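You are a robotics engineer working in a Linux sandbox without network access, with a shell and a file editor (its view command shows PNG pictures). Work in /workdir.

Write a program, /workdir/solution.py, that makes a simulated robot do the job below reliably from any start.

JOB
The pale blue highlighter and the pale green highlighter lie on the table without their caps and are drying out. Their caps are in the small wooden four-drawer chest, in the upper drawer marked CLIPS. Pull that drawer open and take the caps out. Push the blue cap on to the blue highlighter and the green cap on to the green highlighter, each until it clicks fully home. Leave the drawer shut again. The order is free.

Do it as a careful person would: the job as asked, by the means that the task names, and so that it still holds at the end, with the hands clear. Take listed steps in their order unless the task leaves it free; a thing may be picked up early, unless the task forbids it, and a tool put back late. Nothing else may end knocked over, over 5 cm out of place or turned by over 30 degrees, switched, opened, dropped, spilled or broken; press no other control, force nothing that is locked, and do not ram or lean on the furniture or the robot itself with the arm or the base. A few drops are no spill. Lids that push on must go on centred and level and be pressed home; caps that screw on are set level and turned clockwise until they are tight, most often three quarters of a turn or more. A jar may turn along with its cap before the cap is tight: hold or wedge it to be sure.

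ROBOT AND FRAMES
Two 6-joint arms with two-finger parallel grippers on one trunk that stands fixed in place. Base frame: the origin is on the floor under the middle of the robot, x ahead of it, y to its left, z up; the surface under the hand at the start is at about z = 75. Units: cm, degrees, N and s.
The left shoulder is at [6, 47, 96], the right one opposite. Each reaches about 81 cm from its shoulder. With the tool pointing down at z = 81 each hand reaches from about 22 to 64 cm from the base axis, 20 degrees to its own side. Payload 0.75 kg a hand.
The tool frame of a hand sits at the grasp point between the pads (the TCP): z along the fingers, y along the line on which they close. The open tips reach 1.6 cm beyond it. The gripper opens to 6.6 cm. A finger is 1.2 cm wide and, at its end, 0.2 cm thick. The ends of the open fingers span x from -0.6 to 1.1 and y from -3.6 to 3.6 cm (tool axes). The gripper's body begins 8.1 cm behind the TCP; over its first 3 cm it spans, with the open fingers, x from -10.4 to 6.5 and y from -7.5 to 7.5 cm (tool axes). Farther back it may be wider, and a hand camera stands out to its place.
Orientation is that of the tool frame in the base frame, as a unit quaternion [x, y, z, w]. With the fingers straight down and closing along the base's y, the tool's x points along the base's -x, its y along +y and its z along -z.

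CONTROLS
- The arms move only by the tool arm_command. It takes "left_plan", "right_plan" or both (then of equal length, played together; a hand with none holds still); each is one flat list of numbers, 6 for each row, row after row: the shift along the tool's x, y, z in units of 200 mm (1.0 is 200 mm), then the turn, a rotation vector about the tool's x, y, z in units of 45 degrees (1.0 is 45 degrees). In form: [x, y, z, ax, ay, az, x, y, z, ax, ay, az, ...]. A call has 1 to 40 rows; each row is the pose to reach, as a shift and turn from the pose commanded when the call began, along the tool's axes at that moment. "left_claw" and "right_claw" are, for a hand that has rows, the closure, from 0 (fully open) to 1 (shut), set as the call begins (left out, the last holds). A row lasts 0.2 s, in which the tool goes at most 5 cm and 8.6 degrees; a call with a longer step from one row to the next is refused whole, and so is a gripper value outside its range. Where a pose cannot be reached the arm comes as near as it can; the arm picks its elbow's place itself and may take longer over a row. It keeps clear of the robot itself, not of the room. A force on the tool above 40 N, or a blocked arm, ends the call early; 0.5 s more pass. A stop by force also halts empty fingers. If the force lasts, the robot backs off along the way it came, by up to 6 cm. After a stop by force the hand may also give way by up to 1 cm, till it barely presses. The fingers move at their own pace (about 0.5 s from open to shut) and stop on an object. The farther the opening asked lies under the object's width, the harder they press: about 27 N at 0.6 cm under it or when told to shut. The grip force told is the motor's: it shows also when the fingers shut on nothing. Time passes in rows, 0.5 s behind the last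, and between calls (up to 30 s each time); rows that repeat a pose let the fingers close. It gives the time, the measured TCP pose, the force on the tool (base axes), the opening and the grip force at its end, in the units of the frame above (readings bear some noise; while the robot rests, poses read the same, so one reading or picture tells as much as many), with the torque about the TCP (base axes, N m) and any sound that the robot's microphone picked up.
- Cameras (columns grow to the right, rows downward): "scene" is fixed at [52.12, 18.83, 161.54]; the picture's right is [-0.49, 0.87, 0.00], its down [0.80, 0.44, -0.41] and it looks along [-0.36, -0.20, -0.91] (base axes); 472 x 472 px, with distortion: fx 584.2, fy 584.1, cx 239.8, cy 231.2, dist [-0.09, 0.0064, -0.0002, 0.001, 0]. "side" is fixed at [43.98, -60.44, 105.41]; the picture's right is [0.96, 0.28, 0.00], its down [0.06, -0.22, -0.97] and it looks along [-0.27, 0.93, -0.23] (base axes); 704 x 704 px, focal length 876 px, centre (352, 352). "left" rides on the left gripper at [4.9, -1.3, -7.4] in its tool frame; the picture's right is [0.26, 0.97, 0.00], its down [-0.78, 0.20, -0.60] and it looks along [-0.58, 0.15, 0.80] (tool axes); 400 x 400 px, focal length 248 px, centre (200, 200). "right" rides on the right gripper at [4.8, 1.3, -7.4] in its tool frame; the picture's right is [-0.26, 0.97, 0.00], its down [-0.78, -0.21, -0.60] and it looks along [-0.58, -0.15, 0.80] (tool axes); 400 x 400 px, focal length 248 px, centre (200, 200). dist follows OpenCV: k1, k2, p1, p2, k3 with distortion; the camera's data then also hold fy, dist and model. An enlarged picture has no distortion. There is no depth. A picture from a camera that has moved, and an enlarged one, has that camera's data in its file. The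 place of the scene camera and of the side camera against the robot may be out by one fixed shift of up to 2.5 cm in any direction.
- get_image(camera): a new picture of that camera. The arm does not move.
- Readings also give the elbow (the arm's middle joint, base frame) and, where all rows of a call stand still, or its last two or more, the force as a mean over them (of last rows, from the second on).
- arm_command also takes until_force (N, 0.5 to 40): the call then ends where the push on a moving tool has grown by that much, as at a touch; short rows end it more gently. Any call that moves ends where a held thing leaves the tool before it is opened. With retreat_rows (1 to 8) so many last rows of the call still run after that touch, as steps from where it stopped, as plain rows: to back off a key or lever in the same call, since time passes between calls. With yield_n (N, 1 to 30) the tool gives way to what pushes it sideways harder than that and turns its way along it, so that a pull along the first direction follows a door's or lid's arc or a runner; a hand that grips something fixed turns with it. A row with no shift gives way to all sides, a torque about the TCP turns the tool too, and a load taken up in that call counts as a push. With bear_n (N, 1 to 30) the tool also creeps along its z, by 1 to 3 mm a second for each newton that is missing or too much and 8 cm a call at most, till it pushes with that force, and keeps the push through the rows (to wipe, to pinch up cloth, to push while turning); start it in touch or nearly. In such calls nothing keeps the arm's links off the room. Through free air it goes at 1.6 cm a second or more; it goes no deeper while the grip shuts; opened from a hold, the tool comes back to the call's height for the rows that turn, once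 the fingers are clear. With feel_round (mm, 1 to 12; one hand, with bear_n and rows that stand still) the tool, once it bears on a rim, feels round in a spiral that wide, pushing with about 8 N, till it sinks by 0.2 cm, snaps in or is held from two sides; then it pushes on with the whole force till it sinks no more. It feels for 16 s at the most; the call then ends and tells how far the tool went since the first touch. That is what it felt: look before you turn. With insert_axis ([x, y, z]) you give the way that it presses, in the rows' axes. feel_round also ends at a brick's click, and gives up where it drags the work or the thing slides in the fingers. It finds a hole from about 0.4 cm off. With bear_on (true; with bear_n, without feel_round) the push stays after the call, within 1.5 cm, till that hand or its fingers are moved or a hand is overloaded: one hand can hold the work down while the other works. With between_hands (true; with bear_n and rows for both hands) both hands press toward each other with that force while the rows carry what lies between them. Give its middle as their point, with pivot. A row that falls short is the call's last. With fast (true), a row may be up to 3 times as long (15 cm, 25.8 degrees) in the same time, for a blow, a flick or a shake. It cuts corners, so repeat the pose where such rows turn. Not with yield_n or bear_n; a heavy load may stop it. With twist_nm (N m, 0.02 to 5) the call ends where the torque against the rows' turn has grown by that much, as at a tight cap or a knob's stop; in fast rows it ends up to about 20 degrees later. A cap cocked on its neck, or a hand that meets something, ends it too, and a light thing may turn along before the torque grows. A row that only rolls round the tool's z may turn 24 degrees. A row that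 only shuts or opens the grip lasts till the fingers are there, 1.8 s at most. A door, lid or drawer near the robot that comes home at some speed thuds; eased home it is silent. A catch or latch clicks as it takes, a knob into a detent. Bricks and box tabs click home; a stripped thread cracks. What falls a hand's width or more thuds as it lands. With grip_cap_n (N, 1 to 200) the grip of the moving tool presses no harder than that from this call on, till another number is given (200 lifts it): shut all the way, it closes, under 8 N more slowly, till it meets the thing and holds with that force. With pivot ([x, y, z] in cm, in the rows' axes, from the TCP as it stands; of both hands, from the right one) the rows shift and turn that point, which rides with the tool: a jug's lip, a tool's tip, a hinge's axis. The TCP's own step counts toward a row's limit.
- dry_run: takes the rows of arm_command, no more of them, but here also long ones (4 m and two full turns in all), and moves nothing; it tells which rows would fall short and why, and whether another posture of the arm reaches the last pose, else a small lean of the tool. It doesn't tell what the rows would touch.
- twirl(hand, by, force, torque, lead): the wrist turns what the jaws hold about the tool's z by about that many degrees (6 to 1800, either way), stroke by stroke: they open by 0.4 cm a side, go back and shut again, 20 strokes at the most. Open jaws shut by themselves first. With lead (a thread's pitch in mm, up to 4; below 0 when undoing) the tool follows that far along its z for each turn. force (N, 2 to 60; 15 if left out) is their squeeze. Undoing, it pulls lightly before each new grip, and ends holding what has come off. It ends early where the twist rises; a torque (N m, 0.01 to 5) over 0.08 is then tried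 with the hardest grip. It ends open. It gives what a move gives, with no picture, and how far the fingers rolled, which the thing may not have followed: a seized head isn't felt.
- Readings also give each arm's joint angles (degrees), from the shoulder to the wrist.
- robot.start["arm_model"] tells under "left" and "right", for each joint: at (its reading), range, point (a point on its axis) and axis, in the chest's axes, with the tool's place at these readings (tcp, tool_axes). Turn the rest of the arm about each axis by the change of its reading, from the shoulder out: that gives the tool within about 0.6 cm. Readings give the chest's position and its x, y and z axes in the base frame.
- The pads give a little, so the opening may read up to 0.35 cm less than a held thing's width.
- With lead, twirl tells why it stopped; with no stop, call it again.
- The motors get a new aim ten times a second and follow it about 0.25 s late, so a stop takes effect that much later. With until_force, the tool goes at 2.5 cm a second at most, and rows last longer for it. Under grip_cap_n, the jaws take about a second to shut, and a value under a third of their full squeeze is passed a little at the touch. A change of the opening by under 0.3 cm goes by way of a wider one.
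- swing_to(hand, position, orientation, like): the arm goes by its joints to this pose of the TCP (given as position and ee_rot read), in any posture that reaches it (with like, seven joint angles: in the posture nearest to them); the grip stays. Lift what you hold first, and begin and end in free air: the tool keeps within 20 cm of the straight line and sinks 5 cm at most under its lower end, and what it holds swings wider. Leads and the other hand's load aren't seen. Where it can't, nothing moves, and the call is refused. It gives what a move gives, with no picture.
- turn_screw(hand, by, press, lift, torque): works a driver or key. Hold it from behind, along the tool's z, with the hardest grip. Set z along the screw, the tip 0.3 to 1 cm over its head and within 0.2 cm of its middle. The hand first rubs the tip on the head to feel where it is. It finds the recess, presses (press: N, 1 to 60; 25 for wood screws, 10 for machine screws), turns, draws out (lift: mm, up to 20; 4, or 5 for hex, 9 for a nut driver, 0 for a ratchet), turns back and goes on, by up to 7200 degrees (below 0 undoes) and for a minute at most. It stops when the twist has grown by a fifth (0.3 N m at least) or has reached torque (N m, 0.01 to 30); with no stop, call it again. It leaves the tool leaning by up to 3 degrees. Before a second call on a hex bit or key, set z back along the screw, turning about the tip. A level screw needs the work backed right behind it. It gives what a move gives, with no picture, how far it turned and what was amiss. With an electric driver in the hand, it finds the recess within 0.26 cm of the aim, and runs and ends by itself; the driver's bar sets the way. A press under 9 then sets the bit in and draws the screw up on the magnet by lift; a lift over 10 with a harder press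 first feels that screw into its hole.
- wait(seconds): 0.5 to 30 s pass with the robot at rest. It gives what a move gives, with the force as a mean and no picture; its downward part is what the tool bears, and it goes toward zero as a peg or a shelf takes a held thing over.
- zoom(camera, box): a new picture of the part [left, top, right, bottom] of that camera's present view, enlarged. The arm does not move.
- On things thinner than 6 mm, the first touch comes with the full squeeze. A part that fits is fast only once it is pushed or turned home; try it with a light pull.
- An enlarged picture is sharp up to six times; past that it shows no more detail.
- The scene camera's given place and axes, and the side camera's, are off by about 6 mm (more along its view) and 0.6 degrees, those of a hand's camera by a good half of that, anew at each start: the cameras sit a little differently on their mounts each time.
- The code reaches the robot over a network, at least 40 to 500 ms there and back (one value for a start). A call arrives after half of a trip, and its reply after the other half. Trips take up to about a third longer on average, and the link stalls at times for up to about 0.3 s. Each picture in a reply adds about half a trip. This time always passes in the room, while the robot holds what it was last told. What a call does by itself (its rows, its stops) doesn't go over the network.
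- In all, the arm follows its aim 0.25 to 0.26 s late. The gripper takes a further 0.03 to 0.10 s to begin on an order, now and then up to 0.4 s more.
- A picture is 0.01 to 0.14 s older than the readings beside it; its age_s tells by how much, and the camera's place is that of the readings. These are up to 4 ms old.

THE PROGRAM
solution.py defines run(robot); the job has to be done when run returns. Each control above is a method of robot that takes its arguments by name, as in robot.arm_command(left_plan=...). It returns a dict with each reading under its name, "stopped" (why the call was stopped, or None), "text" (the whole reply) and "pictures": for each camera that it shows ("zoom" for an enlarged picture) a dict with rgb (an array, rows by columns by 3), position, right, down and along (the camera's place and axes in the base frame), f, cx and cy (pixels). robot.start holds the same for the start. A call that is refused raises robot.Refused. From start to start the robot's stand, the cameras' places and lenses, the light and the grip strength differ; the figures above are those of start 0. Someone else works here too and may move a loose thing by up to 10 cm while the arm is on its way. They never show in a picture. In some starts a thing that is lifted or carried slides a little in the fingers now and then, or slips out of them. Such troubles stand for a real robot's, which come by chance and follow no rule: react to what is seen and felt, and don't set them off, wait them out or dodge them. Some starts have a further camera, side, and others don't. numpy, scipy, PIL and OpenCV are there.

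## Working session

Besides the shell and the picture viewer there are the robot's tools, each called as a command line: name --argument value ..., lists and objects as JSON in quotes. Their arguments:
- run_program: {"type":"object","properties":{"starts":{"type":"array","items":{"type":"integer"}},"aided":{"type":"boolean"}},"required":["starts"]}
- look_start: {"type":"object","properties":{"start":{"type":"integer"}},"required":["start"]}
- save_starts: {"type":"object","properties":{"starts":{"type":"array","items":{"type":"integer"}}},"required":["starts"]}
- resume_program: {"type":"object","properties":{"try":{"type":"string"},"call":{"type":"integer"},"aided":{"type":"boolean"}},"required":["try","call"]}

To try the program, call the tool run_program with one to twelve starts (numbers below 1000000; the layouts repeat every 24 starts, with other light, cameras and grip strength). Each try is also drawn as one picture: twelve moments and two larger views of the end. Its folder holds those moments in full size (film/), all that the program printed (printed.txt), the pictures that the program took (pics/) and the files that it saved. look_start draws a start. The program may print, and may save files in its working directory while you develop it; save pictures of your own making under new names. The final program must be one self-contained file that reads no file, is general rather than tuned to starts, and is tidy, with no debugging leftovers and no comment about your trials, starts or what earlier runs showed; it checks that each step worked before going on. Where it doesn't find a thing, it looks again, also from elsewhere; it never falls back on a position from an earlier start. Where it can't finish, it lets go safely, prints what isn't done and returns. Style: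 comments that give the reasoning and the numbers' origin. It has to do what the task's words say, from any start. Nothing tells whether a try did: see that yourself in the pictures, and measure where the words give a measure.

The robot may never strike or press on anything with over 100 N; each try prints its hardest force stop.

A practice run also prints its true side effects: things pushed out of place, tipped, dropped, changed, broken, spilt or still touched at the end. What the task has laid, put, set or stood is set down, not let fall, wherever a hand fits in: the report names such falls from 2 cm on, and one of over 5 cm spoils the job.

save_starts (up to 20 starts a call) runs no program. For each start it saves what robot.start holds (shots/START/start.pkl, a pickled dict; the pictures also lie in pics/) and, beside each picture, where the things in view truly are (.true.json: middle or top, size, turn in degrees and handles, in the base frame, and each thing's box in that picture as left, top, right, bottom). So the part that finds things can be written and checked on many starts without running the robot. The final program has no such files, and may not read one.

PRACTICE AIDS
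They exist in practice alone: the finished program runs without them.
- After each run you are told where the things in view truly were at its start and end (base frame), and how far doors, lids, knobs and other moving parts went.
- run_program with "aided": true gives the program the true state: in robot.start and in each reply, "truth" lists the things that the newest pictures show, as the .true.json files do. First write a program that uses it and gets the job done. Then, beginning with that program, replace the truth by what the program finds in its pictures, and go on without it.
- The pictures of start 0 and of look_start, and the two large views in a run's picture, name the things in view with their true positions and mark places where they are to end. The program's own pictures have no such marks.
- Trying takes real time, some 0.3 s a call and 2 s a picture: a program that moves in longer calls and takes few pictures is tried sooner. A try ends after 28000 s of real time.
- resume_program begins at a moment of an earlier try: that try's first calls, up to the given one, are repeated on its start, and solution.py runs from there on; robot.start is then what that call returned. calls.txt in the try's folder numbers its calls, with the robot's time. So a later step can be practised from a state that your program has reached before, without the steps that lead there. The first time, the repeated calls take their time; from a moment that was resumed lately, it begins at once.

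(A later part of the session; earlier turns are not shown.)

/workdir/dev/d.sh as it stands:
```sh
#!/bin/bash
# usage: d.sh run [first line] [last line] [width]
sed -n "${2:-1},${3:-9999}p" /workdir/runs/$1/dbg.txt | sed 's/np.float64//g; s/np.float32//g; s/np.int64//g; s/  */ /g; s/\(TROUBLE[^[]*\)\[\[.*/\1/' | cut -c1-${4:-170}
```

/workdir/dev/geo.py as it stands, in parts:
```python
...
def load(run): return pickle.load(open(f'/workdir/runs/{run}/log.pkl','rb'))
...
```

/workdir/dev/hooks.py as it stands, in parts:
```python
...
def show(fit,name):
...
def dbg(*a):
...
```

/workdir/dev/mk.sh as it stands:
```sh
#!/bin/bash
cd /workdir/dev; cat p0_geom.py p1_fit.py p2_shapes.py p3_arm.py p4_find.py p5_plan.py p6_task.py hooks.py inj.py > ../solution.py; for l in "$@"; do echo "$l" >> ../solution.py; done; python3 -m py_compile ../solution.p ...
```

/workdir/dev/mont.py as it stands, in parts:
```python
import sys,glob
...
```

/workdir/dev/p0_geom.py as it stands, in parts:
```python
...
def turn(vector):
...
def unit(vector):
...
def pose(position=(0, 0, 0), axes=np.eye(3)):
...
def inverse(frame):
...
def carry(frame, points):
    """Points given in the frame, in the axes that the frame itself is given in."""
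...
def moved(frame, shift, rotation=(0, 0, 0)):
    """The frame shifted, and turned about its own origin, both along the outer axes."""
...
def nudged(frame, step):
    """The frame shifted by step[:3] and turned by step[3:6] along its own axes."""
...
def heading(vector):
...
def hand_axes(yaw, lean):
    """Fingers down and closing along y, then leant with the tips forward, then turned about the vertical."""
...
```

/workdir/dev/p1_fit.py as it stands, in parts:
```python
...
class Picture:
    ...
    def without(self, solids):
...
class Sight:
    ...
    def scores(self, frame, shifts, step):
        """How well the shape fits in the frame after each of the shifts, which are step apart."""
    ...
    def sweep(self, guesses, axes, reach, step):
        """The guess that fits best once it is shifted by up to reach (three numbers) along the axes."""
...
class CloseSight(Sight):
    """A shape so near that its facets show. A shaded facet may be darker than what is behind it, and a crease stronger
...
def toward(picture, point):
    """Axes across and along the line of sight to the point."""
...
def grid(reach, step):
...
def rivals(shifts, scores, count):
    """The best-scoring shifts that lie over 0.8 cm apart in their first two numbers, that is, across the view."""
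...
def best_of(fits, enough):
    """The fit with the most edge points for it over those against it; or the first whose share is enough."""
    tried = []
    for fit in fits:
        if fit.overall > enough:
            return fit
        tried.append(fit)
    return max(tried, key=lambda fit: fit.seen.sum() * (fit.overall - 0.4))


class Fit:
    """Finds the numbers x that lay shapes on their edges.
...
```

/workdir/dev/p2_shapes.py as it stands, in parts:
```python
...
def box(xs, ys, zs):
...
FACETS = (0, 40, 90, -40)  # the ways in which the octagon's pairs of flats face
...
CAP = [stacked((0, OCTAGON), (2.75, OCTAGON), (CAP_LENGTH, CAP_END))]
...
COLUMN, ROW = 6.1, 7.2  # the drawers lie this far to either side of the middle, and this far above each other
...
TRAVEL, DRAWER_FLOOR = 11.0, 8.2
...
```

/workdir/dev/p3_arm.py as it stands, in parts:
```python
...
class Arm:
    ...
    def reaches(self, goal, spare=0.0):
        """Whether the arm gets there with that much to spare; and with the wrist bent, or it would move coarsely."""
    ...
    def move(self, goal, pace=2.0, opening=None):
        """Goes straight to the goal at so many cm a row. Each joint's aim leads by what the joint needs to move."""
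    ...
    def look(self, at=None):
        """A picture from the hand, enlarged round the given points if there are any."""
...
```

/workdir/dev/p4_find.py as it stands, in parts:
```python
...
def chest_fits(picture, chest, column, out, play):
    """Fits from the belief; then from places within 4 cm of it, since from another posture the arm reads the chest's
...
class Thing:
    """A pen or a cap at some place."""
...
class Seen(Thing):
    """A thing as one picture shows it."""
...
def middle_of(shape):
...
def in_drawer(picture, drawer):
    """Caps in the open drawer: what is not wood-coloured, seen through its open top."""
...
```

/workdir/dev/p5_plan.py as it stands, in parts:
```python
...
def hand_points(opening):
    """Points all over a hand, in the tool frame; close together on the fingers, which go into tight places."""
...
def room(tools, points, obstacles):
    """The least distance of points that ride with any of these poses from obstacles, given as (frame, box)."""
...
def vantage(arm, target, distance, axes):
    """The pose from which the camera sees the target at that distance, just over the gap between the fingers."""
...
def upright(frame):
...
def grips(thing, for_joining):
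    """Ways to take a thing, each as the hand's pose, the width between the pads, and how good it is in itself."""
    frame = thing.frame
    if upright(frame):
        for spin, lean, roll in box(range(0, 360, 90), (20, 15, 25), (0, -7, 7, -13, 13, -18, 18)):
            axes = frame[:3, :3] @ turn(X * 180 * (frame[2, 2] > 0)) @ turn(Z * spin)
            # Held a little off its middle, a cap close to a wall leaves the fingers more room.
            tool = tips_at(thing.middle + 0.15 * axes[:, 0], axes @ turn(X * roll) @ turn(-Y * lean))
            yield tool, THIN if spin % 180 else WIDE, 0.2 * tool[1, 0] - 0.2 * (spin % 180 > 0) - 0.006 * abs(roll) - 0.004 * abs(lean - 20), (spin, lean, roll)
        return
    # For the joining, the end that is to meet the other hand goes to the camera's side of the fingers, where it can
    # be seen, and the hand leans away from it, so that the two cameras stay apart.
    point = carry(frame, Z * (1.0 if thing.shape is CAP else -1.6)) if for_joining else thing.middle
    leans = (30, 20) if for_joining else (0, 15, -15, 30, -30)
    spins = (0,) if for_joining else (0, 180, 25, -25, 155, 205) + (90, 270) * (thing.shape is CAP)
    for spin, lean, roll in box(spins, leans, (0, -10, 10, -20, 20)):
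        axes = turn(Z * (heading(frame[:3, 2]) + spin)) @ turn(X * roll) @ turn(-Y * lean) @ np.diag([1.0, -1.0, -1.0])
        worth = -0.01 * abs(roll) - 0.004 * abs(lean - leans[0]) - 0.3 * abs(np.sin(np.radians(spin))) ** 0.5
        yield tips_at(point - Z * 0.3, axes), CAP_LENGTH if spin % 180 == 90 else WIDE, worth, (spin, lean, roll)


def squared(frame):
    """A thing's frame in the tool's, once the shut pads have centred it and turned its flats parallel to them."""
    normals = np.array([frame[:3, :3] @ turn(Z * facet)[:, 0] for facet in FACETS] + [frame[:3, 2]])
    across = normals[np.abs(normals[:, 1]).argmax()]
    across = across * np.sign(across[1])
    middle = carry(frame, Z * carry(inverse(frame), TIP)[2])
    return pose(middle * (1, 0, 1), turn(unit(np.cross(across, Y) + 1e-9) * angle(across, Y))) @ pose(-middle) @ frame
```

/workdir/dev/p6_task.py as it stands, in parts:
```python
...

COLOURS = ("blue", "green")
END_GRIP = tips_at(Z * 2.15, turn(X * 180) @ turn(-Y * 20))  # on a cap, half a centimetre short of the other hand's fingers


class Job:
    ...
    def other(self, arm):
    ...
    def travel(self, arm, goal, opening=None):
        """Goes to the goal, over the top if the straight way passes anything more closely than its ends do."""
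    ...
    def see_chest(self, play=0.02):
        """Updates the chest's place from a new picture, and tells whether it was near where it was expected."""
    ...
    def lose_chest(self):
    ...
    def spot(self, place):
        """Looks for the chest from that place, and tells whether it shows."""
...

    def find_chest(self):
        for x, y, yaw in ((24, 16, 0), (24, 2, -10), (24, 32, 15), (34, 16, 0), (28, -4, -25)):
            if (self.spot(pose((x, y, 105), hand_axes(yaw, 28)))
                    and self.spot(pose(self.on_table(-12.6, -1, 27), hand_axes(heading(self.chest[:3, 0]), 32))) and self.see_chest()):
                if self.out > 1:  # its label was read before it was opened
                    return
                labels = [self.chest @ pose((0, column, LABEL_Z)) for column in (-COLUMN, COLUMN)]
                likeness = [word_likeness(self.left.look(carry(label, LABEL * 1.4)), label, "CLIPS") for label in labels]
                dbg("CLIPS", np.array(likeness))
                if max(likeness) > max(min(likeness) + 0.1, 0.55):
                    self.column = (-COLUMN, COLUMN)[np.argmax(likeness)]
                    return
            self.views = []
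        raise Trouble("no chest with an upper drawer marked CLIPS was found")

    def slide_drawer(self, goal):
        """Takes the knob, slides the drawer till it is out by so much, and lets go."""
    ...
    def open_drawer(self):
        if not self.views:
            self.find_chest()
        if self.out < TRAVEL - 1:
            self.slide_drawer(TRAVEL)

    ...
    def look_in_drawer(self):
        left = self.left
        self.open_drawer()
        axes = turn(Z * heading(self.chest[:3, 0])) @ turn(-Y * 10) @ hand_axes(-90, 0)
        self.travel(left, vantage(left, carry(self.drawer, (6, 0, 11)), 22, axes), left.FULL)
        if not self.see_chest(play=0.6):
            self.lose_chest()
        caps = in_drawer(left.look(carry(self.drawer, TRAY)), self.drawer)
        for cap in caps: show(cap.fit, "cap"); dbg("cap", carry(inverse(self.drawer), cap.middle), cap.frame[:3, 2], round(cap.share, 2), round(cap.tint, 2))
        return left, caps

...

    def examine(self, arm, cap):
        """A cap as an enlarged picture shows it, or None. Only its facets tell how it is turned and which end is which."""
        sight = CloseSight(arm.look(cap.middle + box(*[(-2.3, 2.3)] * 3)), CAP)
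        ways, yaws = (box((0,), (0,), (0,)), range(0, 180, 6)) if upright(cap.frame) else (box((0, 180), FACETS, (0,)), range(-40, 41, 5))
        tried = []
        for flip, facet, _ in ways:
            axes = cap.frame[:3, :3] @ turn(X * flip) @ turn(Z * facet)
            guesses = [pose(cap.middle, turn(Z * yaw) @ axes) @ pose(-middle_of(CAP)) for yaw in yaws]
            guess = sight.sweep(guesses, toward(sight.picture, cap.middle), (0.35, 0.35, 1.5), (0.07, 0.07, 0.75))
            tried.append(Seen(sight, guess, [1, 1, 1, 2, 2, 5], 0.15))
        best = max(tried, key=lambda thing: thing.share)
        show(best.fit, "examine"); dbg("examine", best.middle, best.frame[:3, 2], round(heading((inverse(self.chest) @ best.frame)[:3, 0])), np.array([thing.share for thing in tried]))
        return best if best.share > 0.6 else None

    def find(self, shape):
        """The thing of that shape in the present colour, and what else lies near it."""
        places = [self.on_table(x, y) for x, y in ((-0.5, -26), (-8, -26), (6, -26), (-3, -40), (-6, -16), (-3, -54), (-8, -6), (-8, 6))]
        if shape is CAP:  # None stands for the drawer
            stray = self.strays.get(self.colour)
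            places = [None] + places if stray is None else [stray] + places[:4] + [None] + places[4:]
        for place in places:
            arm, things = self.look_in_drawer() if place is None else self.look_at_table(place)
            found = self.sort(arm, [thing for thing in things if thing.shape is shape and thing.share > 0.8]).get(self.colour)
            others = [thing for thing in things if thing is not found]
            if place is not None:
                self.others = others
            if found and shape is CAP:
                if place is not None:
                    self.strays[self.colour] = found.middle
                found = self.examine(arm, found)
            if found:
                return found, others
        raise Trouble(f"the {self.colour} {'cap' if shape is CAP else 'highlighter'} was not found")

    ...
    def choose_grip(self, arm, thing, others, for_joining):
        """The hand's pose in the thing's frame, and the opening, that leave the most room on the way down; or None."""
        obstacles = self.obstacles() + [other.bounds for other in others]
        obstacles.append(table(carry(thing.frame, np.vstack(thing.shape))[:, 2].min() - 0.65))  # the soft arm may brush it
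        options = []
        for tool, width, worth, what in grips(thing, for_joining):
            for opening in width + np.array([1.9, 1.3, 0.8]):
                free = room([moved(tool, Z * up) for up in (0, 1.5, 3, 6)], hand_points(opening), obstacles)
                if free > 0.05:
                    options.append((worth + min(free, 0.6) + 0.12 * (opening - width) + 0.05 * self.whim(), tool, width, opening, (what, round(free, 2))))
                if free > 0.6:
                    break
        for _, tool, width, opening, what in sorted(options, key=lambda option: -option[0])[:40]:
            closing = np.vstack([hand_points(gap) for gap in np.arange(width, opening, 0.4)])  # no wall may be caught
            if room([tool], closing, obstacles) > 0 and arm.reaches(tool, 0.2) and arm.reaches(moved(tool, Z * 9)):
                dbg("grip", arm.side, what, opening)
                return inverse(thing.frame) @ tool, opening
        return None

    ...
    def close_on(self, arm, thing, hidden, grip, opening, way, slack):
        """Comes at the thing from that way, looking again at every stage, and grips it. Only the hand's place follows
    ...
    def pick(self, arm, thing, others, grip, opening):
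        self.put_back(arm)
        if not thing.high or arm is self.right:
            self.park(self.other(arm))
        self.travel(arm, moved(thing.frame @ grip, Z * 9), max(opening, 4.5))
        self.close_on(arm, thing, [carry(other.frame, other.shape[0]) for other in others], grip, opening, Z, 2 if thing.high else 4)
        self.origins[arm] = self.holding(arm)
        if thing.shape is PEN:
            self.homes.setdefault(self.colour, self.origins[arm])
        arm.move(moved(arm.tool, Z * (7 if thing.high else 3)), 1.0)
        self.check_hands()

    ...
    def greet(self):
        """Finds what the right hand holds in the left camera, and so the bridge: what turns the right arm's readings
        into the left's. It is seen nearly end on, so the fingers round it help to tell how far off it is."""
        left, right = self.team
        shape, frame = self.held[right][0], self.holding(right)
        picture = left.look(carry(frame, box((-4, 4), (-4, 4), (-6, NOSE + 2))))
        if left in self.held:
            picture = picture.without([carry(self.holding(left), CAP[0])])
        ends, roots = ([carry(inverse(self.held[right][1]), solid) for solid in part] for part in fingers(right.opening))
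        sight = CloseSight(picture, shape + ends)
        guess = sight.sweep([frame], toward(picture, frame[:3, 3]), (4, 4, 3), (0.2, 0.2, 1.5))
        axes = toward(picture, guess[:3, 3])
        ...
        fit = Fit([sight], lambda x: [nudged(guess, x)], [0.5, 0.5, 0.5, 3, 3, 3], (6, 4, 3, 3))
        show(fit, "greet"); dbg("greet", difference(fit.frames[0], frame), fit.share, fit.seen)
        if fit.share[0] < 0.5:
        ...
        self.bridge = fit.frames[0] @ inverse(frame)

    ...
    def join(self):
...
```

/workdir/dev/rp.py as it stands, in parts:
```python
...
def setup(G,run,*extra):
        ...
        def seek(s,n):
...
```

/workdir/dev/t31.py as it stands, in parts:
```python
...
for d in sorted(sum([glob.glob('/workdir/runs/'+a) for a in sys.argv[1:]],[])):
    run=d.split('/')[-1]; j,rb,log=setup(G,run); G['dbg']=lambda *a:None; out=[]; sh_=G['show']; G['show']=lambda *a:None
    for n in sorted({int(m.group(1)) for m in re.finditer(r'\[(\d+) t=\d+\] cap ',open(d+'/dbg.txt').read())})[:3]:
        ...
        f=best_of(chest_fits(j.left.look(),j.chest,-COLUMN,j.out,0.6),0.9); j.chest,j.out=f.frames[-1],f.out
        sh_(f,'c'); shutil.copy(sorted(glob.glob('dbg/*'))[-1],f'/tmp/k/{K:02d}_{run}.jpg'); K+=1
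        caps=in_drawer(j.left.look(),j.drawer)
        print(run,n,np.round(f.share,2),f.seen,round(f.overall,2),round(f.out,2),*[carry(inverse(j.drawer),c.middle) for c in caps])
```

View /workdir/pics/m.png

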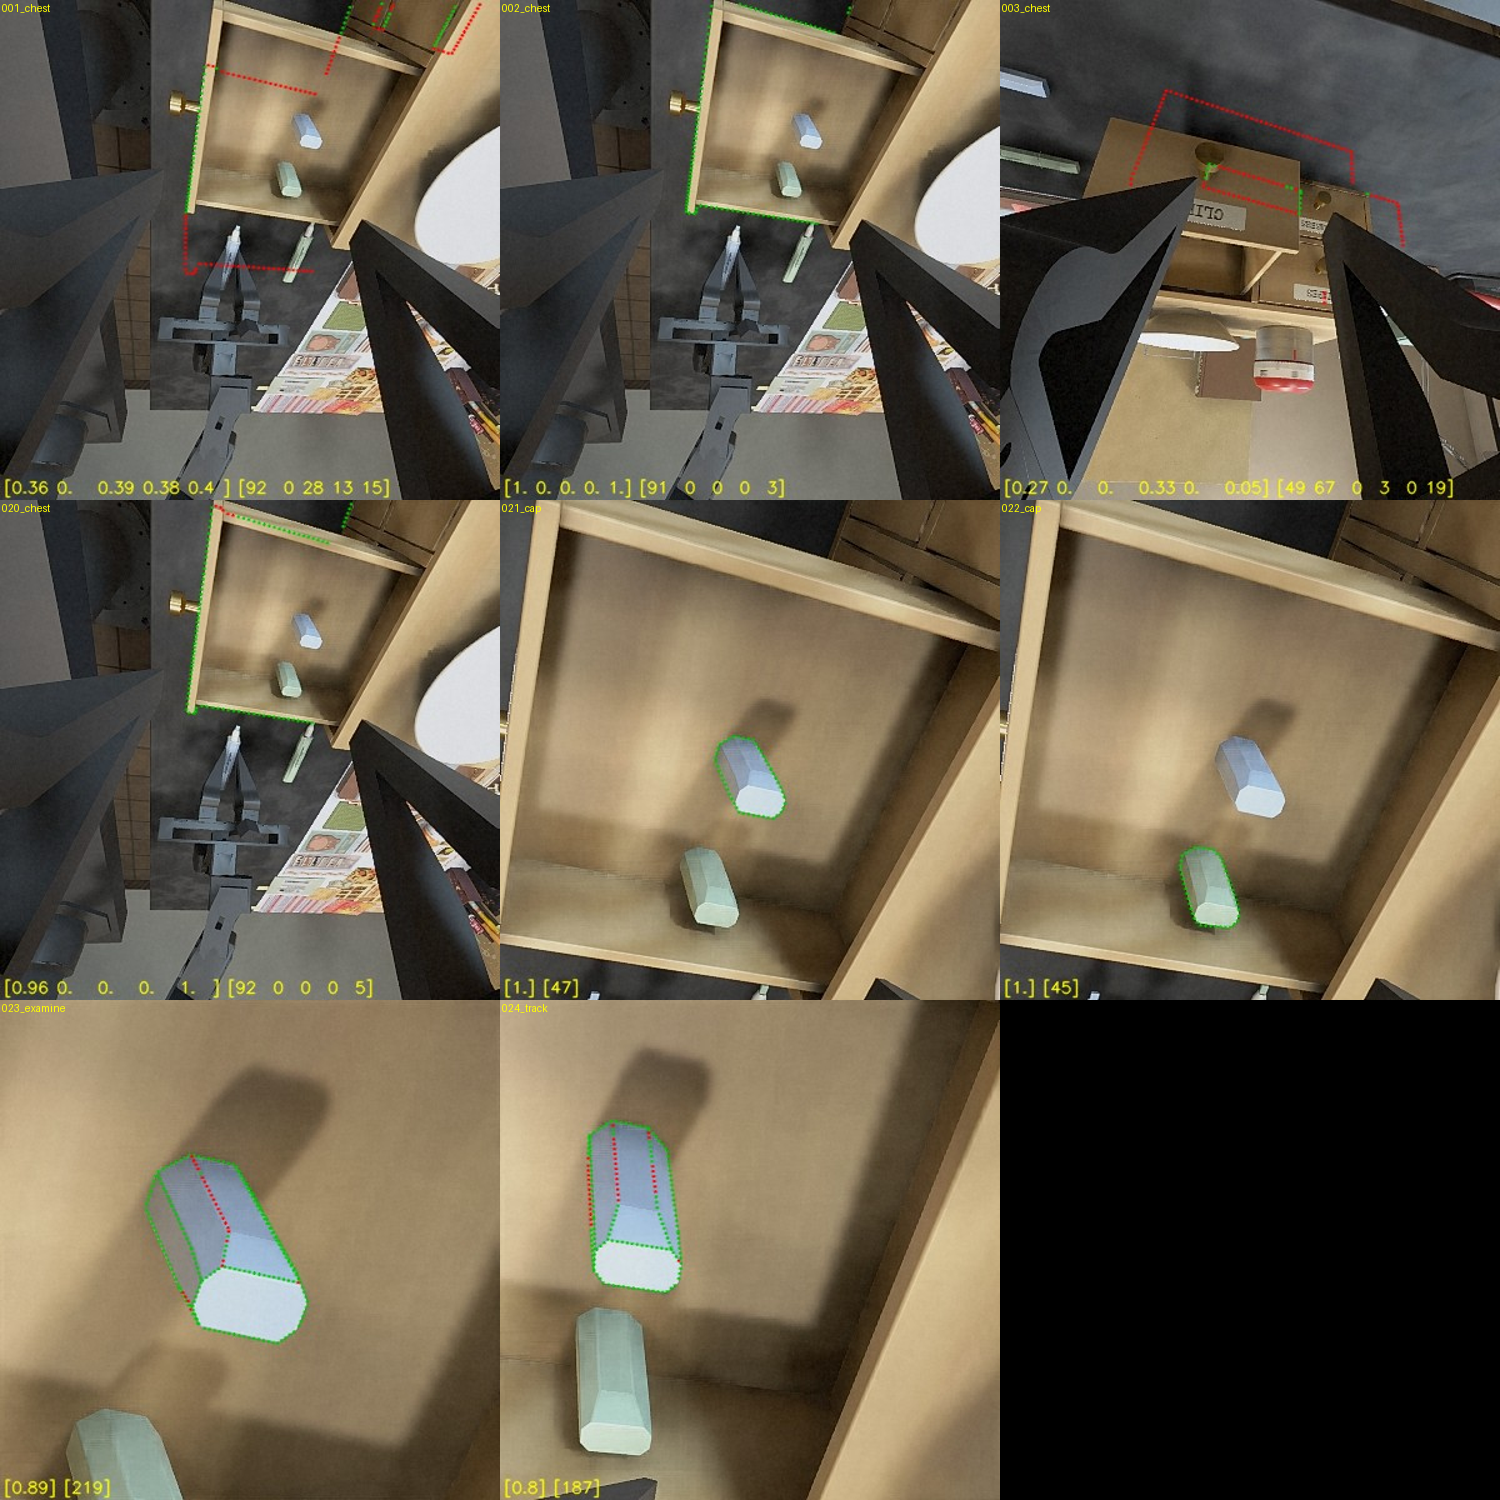

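```bash
cd /workdir/dev; sed -i 's/run=d.split/run_=d.split/; s/setup(G,run)/setup(G,run_)/; s/{K:02d}_{run}/{K:02d}_{run_}/; s/print(run,n/print(run_,n/' t31.py; python3 - <<'E'
import pickle,numpy as np
np.set_printoptions(precision=2,suppress=True,linewidth=200)
st,log=pickle.load(open('/workdir/runs/024_start8/log.pkl','rb'))
for i in list(range(60,125))+list(range(192,216)):
    k,a,r=log[i]
    if 'left_position' in r:
        if k=='arm_command' and 'left_plan' in a: print(i+1,k,r['time'],r['left_position'],r['left_contact_force'],r['left_opening'],r['stopped'])
    else: print(i+1,k,[ (t['name'][:12],t['centre']) for t in r.get('truth',[]) if 'cap' in t['name'] or 'clips' in t['name'] or 'chest' in t['name']]) if a.get('camera')=='left' else 0
E
/workdir/dev/d.sh 024_start8 | grep "grip\|cap \|exam\|miss" | sed -n '7,60p'
```

```text
63 arm_command 79.8 [28.53, 7.77, 97.78] [-8.2, 16.9, -5.5] 6.59 None
65 get_image [('clips drawer', [34.0, 5.6, 85.0]), ('highlighter ', [35.2, 5.5, 85.0]), ('highlighter ', [35.2, 1.5, 85.0]), ('desk chest', [46.0, 11.7, 82.5])]
66 zoom [('clips drawer', [34.0, 5.6, 85.0]), ('highlighter ', [35.2, 5.5, 85.0]), ('highlighter ', [35.2, 1.5, 85.0]), ('desk chest', [46.0, 11.7, 82.5])]
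67 zoom [('clips drawer', [34.0, 5.6, 85.0]), ('highlighter ', [35.2, 5.5, 85.0]), ('highlighter ', [35.2, 1.5, 85.0]), ('desk chest', [46.0, 11.7, 82.5])]
68 arm_command 85.2 [34.37, 4.89, 95.47] [0.7, -3.4, 6.9] 4.5 None
70 zoom [('clips drawer', [34.0, 5.6, 85.0]), ('highlighter ', [35.2, 5.5, 85.0]), ('highlighter ', [35.2, 1.5, 85.0]), ('desk chest', [46.0, 11.7, 82.5])]
71 arm_command 89.1 [34.35, 4.64, 91.51] [3.1, -2.7, 7.3] 3.4 None
73 zoom [('clips drawer', [34.0, 5.6, 85.0]), ('highlighter ', [35.2, 5.5, 85.0]), ('highlighter ', [35.2, 1.5, 85.0]), ('desk chest', [46.0, 11.7, 82.5])]
74 arm_command 92.1 [34.34, 5.03, 89.1] [0.9, -3.4, 6.3] 3.4 None
76 zoom [('clips drawer', [34.0, 5.6, 85.0]), ('highlighter ', [35.2, 5.5, 85.0]), ('highlighter ', [35.2, 1.5, 85.0]), ('desk chest', [46.0, 11.7, 82.5])]
77 arm_command 94.8 [34.24, 5.06, 86.65] [2.7, -2.3, 6.4] 3.4 None
79 zoom [('clips drawer', [34.0, 5.6, 85.0]), ('highlighter ', [35.2, 5.5, 85.0]), ('highlighter ', [35.2, 1.5, 85.0]), ('desk chest', [46.0, 11.7, 82.5])]
80 arm_command 98.0 [34.17, 5.09, 86.52] [3.2, -2.9, 6.2] 1.35 None
81 arm_command 100.2 [34.14, 5.06, 93.62] [-1.6, 0.0, -10.6] 1.35 None
83 zoom [('clips drawer', [34.7, 5.6, 85.0]), ('highlighter ', [35.0, 5.4, 92.4]), ('highlighter ', [35.7, 1.5, 85.0]), ('desk chest', [46.0, 11.7, 82.5])]
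86 arm_command 115.0 [28.88, -3.56, 97.66] [12.4, -19.7, 1.7] 1.35 None
88 zoom [('clips drawer', [34.7, 5.6, 85.0]), ('highlighter ', [29.0, -3.9, 96.5]), ('highlighter ', [35.7, 1.5, 85.0]), ('desk chest', [46.0, 11.7, 82.5])]
90 zoom [('clips drawer', [34.7, 5.6, 85.0]), ('highlighter ', [29.0, -3.9, 96.5]), ('highlighter ', [35.7, 1.5, 85.0]), ('desk chest', [46.0, 11.7, 82.5])]
91 arm_command 126.9 [27.7, -6.92, 90.18] [3.3, -2.9, 6.9] 1.35 None
94 zoom [('clips drawer', [34.7, 5.6, 85.0]), ('highlighter ', [27.8, -7.4, 89.0]), ('highlighter ', [35.7, 1.5, 85.0]), ('desk chest', [46.0, 11.7, 82.5])]
95 arm_command 130.8 [27.58, -6.9, 91.06] [9.3, -18.9, -3.3] 1.35 None
98 zoom [('clips drawer', [34.7, 5.6, 85.0]), ('highlighter ', [27.7, -7.4, 90.0]), ('highlighter ', [35.7, 1.5, 85.0]), ('desk chest', [46.0, 11.7, 82.5])]
99 arm_command 134.2 [27.68, -7.56, 91.12] [-9.1, 15.1, 0.7] 1.35 None
102 zoom [('clips drawer', [34.7, 5.6, 85.0]), ('highlighter ', [27.8, -8.1, 90.1]), ('highlighter ', [35.7, 1.5, 85.0]), ('desk chest', [46.0, 11.7, 82.5])]
103 arm_command 137.8 [27.78, -7.93, 90.83] [-5.9, 16.9, 1.7] 1.35 None
104 arm_command 138.8 [27.72, -8.16, 90.74] [-8.9, 18.1, 1.8] 1.35 None
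105 arm_command 139.9 [28.04, -8.45, 90.64] [-7.7, 22.2, 5.6] 1.35 None
108 zoom [('clips drawer', [34.7, 5.6, 85.0]), ('highlighter ', [28.2, -9.0, 89.5]), ('highlighter ', [35.7, 1.5, 85.0]), ('desk chest', [46.0, 11.7, 82.5])]
109 arm_command 143.5 [27.95, -7.87, 90.85] [8.4, -21.3, -4.7] 1.35 None
112 zoom [('clips drawer', [34.7, 5.6, 85.0]), ('highlighter ', [28.0, -8.4, 89.8]), ('highlighter ', [35.7, 1.5, 85.0]), ('desk chest', [46.0, 11.7, 82.5])]
113 arm_command 146.6 [27.6, -7.85, 90.84] [8.1, -14.3, -5.1] 1.35 None
116 zoom [('clips drawer', [34.7, 5.6, 85.0]), ('highlighter ', [27.7, -8.3, 89.8]), ('highlighter ', [35.7, 1.5, 85.0]), ('desk chest', [46.0, 11.7, 82.5])]
117 arm_command 149.8 [27.72, -7.89, 90.93] [11.5, -19.7, -4.2] 1.35 None
120 zoom [('clips drawer', [34.7, 5.6, 85.0]), ('highlighter ', [27.8, -8.4, 89.9]), ('highlighter ', [35.7, 1.5, 85.0]), ('desk chest', [46.0, 11.7, 82.5])]
121 arm_command 152.9 [27.89, -7.52, 90.75] [-8.2, 13.0, 1.3] 1.35 None
124 zoom [('clips drawer', [34.7, 5.6, 85.0]), ('highlighter ', [28.0, -8.0, 89.7]), ('highlighter ', [35.7, 1.5, 85.0]), ('desk chest', [46.0, 11.7, 82.5])]
125 arm_command 156.0 [27.85, -7.53, 90.94] [7.6, -14.0, -3.9] 1.35 None
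193 get_image [('clips drawer', [34.7, 5.6, 85.0]), ('highlighter ', [32.8, -9.0, 75.6]), ('highlighter ', [35.7, 1.5, 85.0])]
194 zoom [('clips drawer', [34.7, 5.6, 85.0]), ('highlighter ', [32.8, -9.0, 75.6]), ('highlighter ', [35.7, 1.5, 85.0])]
195 zoom [('clips drawer', [34.7, 5.6, 85.0]), ('highlighter ', [32.8, -9.0, 75.6]), ('highlighter ', [35.7, 1.5, 85.0])]
196 arm_command 244.9 [34.76, 1.05, 95.72] [1.5, -4.3, 6.9] 4.5 None
198 zoom [('clips drawer', [34.7, 5.6, 85.0]), ('highlighter ', [35.7, 1.5, 85.0]), ('highlighter ', [32.8, -9.0, 75.6]), ('desk chest', [46.0, 11.7, 82.5])]
199 arm_command 248.9 [34.91, 1.04, 91.89] [1.1, -3.6, 6.4] 3.4 None
201 zoom [('clips drawer', [34.7, 5.6, 85.0]), ('highlighter ', [35.7, 1.5, 85.0]), ('highlighter ', [32.8, -9.0, 75.6]), ('desk chest', [46.0, 11.7, 82.5])]
202 arm_command 252.0 [34.9, 1.26, 89.34] [0.4, -3.5, 6.5] 3.4 None
204 zoom [('clips drawer', [34.7, 5.6, 85.0]), ('highlighter ', [35.7, 1.5, 85.0]), ('highlighter ', [32.8, -9.0, 75.6]), ('desk chest', [46.0, 11.7, 82.5])]
205 arm_command 254.8 [34.98, 1.45, 86.72] [2.2, -1.9, 6.8] 3.4 None
207 zoom [('clips drawer', [34.7, 5.6, 85.0]), ('highlighter ', [35.7, 1.5, 85.0]), ('highlighter ', [32.8, -9.0, 75.6]), ('desk chest', [46.0, 11.7, 82.5])]
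208 arm_command 257.2 [34.85, 1.5, 86.91] [10.2, -16.6, -6.2] 3.4 None
210 zoom [('clips drawer', [34.7, 5.6, 85.0]), ('highlighter ', [35.7, 1.5, 85.0]), ('highlighter ', [32.8, -9.0, 75.6]), ('desk chest', [46.0, 11.7, 82.5])]
211 arm_command 260.3 [34.78, 1.53, 87.33] [3.1, -7.0, -4.5] 1.35 None
212 arm_command 262.5 [34.79, 1.5, 94.43] [-0.7, 0.8, -10.5] 1.35 None
214 zoom [('clips drawer', [36.5, 5.6, 85.0]), ('highlighter ', [35.8, 1.3, 92.8]), ('highlighter ', [32.8, -9.0, 75.6]), ('desk chest', [46.0, 11.7, 82.5])]
[66 t=81] cap [ 7.45 -0.2 10.09] [-0.04 0.06 1. ] 1.0 0.1
[66 t=81] cap [ 7.36 -3.98 10.18] [-0.03 0.07 1. ] 0.98 -0.13
[67 t=81] examine [35.01 4.53 85.06] [-0.03 0.05 1. ] 92 [0.87]
[67 t=81] grip left (((0.0), (20.0), (-18.0)), (0.66)) 3.4
[70 t=86] miss [ 0.01 -0.12 -8.8 -0.3 0.7 -0.98]
[73 t=90] miss [-0.02 0.38 -4.8 -0.91 0.38 -1.54]
[76 t=93] miss [-0.04 0.12 -2.39 -0.89 0.7 -1.04]
[79 t=96] miss [ 0.06 0.21 0.09 -0.38 0.41 -1.02]
[176 t=222] grip right (((0.0), (30.0), (0.0)), (0.84)) 3.4
[179 t=227] miss [ 0.18 -0.01 -8.7 -0.52 -0.18 -0.31]
[182 t=230] miss [ 0.39 -0.32 -5.42 0.48 -0.92 -0.48]
[185 t=233] miss [ 0.09 -0.09 -2.67 -0.09 -0.32 -0.6 ]
[188 t=236] miss [ 0.06 0.12 -0.04 -0.48 0.31 -0.41]
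[194 t=241] cap [ 7.13 -3.96 10.22] [-0.04 0.08 1. ] 0.98 -0.14
[195 t=241] examine [35.62 0.45 85.32] [-0.03 0.05 1. ] 92 [0.78]
[195 t=241] grip left (((0.0), (25.0), (-18.0)), (0.1)) 3.4
[198 t=246] miss [ 0.07 -0. -8.81 0.2 0.91 -1.58]
[201 t=250] miss [-0.08 0.24 -5.01 -0.38 0.62 -2.56]
[204 t=253] miss [-0.06 0.15 -2.51 -0.7 0.4 -2.42]
[207 t=256] miss [-0.16 0.11 0.11 -1.09 0.49 -3.16]
[210 t=258] miss [ 0.03 0.01 -0.1 -0.88 0.21 -3.14]
```

```bash
cd /workdir/dev; cat > ed.py <<'E'
def sub(f,a,b,n=1):
    f='/workdir/dev/'+f; s=open(f).read(); assert s.count(a)>=1,(f,a); assert n==0 or s.count(a)==n,(f,a,s.count(a)); open(f,'w').write(s.replace(a,b))
def between(f,a,b,new):
    f='/workdir/dev/'+f; s=open(f).read(); assert s.count(a)==1,(a,s.count(a)); i=s.index(a); k=s.index(b,i); open(f,'w').write(s[:i]+new+s[k:])
E
python3 - <<'E'
from ed import *
sub('p1_fit.py','''        if fit.overall > enough:
            return fit
        tried.append(fit)
''','''        tried.append(fit)
        if fit.overall > enough and fit.seen.sum() > 0.7 * tried[0].seen.sum():
            return fit
''')
sub('p1_fit.py','''    """The fit with the most edge points for it over those against it; or the first whose share is enough."""''',
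'''    """The fit with the most points for it over those against it; or the first that is good enough and well in view."""''')
# grips
sub('p5_plan.py','(0, -7, 7, -13, 13, -18, 18)):','(0, -6, 6, -10, 10, -14, 14, -18, 18)):')
sub('p5_plan.py','''            # Held a little off its middle, a cap close to a wall leaves the fingers more room.
''','''            # Held a little off its middle, a cap close to a wall leaves the fingers more room. So does a roll, but
            # then the pads swing the cap's foot over the floor as they shut.
''')
sub('p5_plan.py','0.006 * abs(roll)','0.02 * abs(roll)')
sub('p5_plan.py','''def squared(frame):''','''def way_up(tool):
    """The way on which a hand comes and leaves: leaning as it does itself, and so clear of a wall beyond its tips."""
    across = unit(tool[:3, 0] * (1, 1, 0))
    return unit(Z - 0.7 * (tool[:3, 2] @ across) * across)


def squared(frame):''')
sub('p6_task.py','''            for opening in width + np.array([1.9, 1.3, 0.8]):
                free = room([moved(tool, Z * up) for up in (0, 1.5, 3, 6)], hand_points(opening), obstacles)
                if free > 0.05:
                    options.append((worth + min(free, 0.6) + 0.12''','''            for opening in width + np.array([1.9, 1.4, 0.9]):
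                free = room([moved(tool, way_up(tool) * up) for up in (0, 1.5, 3, 6)], hand_points(opening), obstacles)
                if free > 0.05:
                    options.append((worth + min(free, 0.5) + 0.12''')
sub('p6_task.py','''                if free > 0.6:
                    break''','''                if free > 0.5:
                    break''')
sub('p6_task.py','arm.reaches(moved(tool, Z * 9)):','arm.reaches(moved(tool, way_up(tool) * 9)):')
sub('p6_task.py','''        self.travel(arm, moved(thing.frame @ grip, Z * 9), max(opening, 4.5))
        self.close_on(arm, thing, [carry(other.frame, other.shape[0]) for other in others], grip, opening, Z, 2 if thing.high else 4)
''','''        way = way_up(thing.frame @ grip)
        self.travel(arm, moved(thing.frame @ grip, way * 9), max(opening, 4.5))
        self.close_on(arm, thing, [carry(other.frame, other.shape[0]) for other in others], grip, opening, way, 2 if thing.high else 4)
''')
sub('p6_task.py','arm.move(moved(arm.tool, Z * (7 if thing.high else 3)), 1.0)','arm.move(moved(arm.tool, way * 7 if thing.high else Z * 3), 1.0)')
# examine
between('p6_task.py','    def examine(self','    def find(self','''    def examine(self, arm, cap):
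        """The cap turned as an enlarged picture shows it, or None. Only its facets tell how it is turned and which
        end is which; its place is better known from what it rests on."""
        sight = CloseSight(arm.look(cap.middle + box(*[(-2.3, 2.3)] * 3)), CAP)
        ways = box((0,), range(0, 180, 20), (0,)) if upright(cap.frame) else box((0, 180), FACETS, (0,))
        tried = []
        for flip, spin, _ in ways:
            axes = cap.frame[:3, :3] @ turn(X * flip) @ turn(Z * spin)
            guesses = [pose(cap.middle, turn(Z * yaw) @ axes) @ pose(-middle_of(CAP))
                       for yaw in ((-7, 0, 7) if upright(cap.frame) else range(-40, 41, 5))]
            guess = sight.sweep(guesses, toward(sight.picture, cap.middle), (0.35, 0.35, 1.5), (0.07, 0.07, 0.75))
            tried.append(Seen(sight, guess, [1, 1, 1, 1.5, 1.5, 5], 0.15))
        best = max(tried, key=lambda thing: thing.share)
        show(best.fit, "examine"); dbg("examine", best.middle - cap.middle, best.frame[:3, 2], round(heading((inverse(self.chest) @ best.frame)[:3, 0])), np.array([thing.share for thing in tried]))
        return Thing(CAP, moved(best.frame, cap.middle - best.middle)) if best.share > 0.55 else None

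''')
# greet
between('p6_task.py','''        guess = sight.sweep([frame], toward(picture, frame[:3, 3]), (4, 4, 3)''','''        show(fit, "greet")''','''        shifts, axes = grid((4, 4, 3), (0.2, 0.2, 1.5)), toward(picture, frame[:3, 3])

        def refined(shift):
            guess = moved(frame, axes @ shift)
            view = toward(picture, guess[:3, 3])
            guess = moved(guess, view[:, 2] * ((frame - guess)[:3, 3] @ view[:, 2]))
            leant = [nudged(guess, np.r_[0, 0, 0, lean]) for lean in grid((6, 6, 4), (3, 3, 4))]
            guess = sight.sweep(leant, view, (0.45, 0.45, 4), (0.09, 0.09, 0.5))
            near = CloseSight(picture.without([carry(guess, root) for root in roots]), shape + ends)
            return Fit([near], lambda x: [nudged(guess, x)], [0.5, 0.5, 0.5, 3, 3, 3], (6, 4, 3, 3))

        fit = best_of(map(refined, rivals(shifts, sight.scores(frame, shifts @ axes.T, 0.2), 3)), 0.75)
''')
# chest with the drawer open
between('p6_task.py','    def find_chest(self','''            if (self.spot(''','''    def look_from_above(self, play, lean=10, distance=22):
        """Brings the left camera over the open drawer, and tells whether the chest shows from there."""
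        axes = turn(Z * heading(self.chest[:3, 0])) @ turn(-Y * lean) @ hand_axes(-90, 0)
        self.travel(self.left, vantage(self.left, carry(self.drawer, (6, 0, 11)), distance, axes), self.left.FULL)
        return self.see_chest(play)

    def find_chest(self):
        # An open drawer spoils the pattern of the front; but then the chest is known, and cannot have gone far.
        if self.out > 1 and any(self.look_from_above(2.0, *view) for view in ((10, 26), (25, 28), (0, 30))):
            return
        for x, y, yaw in ((24, 16, 0), (24, 2, -10), (24, 32, 15), (34, 16, 0), (28, -4, -25)):
''')
sub('p6_task.py','hand_axes(heading(self.chest[:3, 0]), 32))) and self.see_chest()):','hand_axes(heading(self.chest[:3, 0]), 32)))\n                    and self.see_chest(2.0 if self.out > 1 else 0.02)):')
sub('p6_task.py','''        if self.out < TRAVEL - 1:
            self.slide_drawer(TRAVEL)''','''        if self.out < OPEN:
            self.slide_drawer(TRAVEL)''')
sub('p6_task.py','''COLOURS = ("blue", "green")
''','''COLOURS = ("blue", "green")
OPEN = TRAVEL - 0.7  # with the drawer out by less, the chest leaves no room for a finger behind the caps
''')
between('p6_task.py','''        self.open_drawer()
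        axes = turn(''','''        caps = in_drawer(''','''        for _ in range(2):  # a hand may have pushed it in a little
            self.open_drawer()
            if not self.look_from_above(0.6):
                self.lose_chest()
            if self.out > OPEN:
                break
''')
E
cat > t32.py <<'E'
# replays examine and greet
from rp import *
import glob,re,time
G=globals(); K=0
for d in sorted(sum([glob.glob('/workdir/runs/'+a) for a in sys.argv[2:]],[])):
    run_=d.split('/')[-1]; j,rb,log=setup(G,run_); txt=open(d+'/dbg.txt').read()
    for m in re.finditer(r'\[(\d+) t=\d+\] '+sys.argv[1]+' (.*)',txt):
        n=int(m.group(1)); print(run_,'OLD',' '.join(m.group(2).split())[-60:]); t=time.time()
        if sys.argv[1]=='examine':
            rb.seek(n-2); j.left.still=True; sh_=G['show']; G['show']=lambda *a:None
            f=best_of(chest_fits(j.left.look(),j.chest,-COLUMN,j.out,0.6),0.9); j.chest,j.out=f.frames[-1],f.out; G['show']=sh_
            caps=in_drawer(j.left.look(),j.drawer); j.examine(j.left,max(caps,key=lambda c:c.tint))
        else:
            rb.seek(n); j.left.still=True
            try: j.greet()
            except Trouble as e: print(e)
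        shutil.copy(sorted(glob.glob('dbg/*'))[-1],f'/tmp/k/{K:02d}_{run_}.jpg'); K+=1; print('    ',round(time.time()-t,1),'s')
E
rm -f /tmp/k/*; python3 t32.py examine '024*' | cut -c1-170; python3 mont.py 5 330 /tmp/k/*
```

```text
024_start1 OLD [29.54 10.69 83.78] [0.05 0.05 1. ] 90 [0.71]
64 examine [ 0.03 -0.06 -0.18] [0.05 0.04 1. ] 90 [0.75 0.67 0.71 0.68 0.59 0.53 0.52 0.56 0.75]
     4.2 s
024_start1 OLD [29.86 6.68 83.44] [0.04 0.08 1. ] 134 [0.53]
173 examine [ 0.19 -0.28 -0.48] [0.06 0.04 1. ] 93 [0.73 0.58 0.54 0.48 0.48 0.47 0.6 0.56 0.72]
     3.8 s
024_start1 OLD [30.5 7.01 83.82] [0.06 0.05 1. ] 96 [0.71]
273 examine [ 0.12 -0.2 -0.32] [0.06 0.05 1. ] 96 [0.75 0.51 0.59 0.56 0.58 0.44 0.53 0.54 0.75]
     3.6 s
024_start1 OLD [31.15 7.09 83.26] [0.04 0.07 1. ] 136 [0.58]
288 examine [ 0.19 -0.25 -0.51] [0.06 0.04 1. ] -85 [0.72 0.51 0.58 0.48 0.53 0.45 0.5 0.55 0.74]
     3.5 s
024_start12 OLD [40.18 11.4 84.51] [ 0.01 -0.04 1. ] 91 [0.73]
67 examine [ 0.05 -0.07 -0.22] [ 0. -0.03 1. ] -91 [0.73 0.75 0.59 0.59 0.4 0.45 0.38 0.4 0.79]
     0.9 s
024_start12 OLD [40.16 7.34 84.41] [ 0. -0.03 1. ] 91 [0.78]
170 examine [ 0.1 -0.17 -0.29] [-0. -0.03 1. ] 89 [0.84 0.53 0.48 0.55 0.44 0.43 0.48 0.5 0.82]
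     0.7 s
024_start5 OLD [36.84 17. 84.89] [-0.08 -0.08 0.99] 90 [0.89]
64 examine [ 0.11 -0.07 -0.34] [-0.08 -0.08 0.99] 91 [0.89 0.89 0.52 0.51 0.41 0.46 0.38 0.39 0.89]
     2.1 s
024_start5 OLD [36.24 12.74 84.38] [-0.08 -0.07 0.99] 89 [0.85]
170 examine [ 0.08 -0.13 -0.2 ] [-0.08 -0.07 0.99] 89 [0.84 0.49 0.47 0.52 0.51 0.38 0.46 0.5 0.83]
     0.8 s
024_start8 OLD [35.01 4.53 85.06] [-0.03 0.05 1. ] 92 [0.87]
67 examine [ 0.1 -0.11 -0.34] [-0.03 0.05 1. ] -90 [0.87 0.85 0.6 0.55 0.51 0.51 0.45 0.45 0.88]
     3.7 s
024_start8 OLD [35.62 0.45 85.32] [-0.03 0.05 1. ] 92 [0.78]
195 examine [ 0.14 -0.22 -0.39] [-0.03 0.05 1. ] -90 [0.78 0.48 0.5 0.48 0.49 0.49 0.52 0.48 0.87]
     3.4 s
024_start9 OLD [33.71 10.86 84.23] [0.08 0.04 1. ] 90 [0.88]
65 examine [-0.03 0.02 0.01] [0.08 0.05 1. ] -91 [0.88 0.76 0.6 0.61 0.58 0.58 0.44 0.5 0.88]
     2.3 s
024_start9 OLD [33.95 6.62 83.62] [0.07 0.07 0.99] 134 [0.62]
170 examine [ 0.1 -0.15 -0.29] [0.09 0.04 1. ] -88 [0.76 0.62 0.61 0.54 0.5 0.46 0.5 0.53 0.77]
     0.9 s
024_start9 OLD [33.91 6.9 84.11] [0.09 0.04 1. ] 92 [0.74]
177 examine [ 0.12 -0.17 -0.34] [0.09 0.04 1. ] 92 [0.75 0.61 0.62 0.58 0.44 0.48 0.53 0.52 0.75]
     0.9 s
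```

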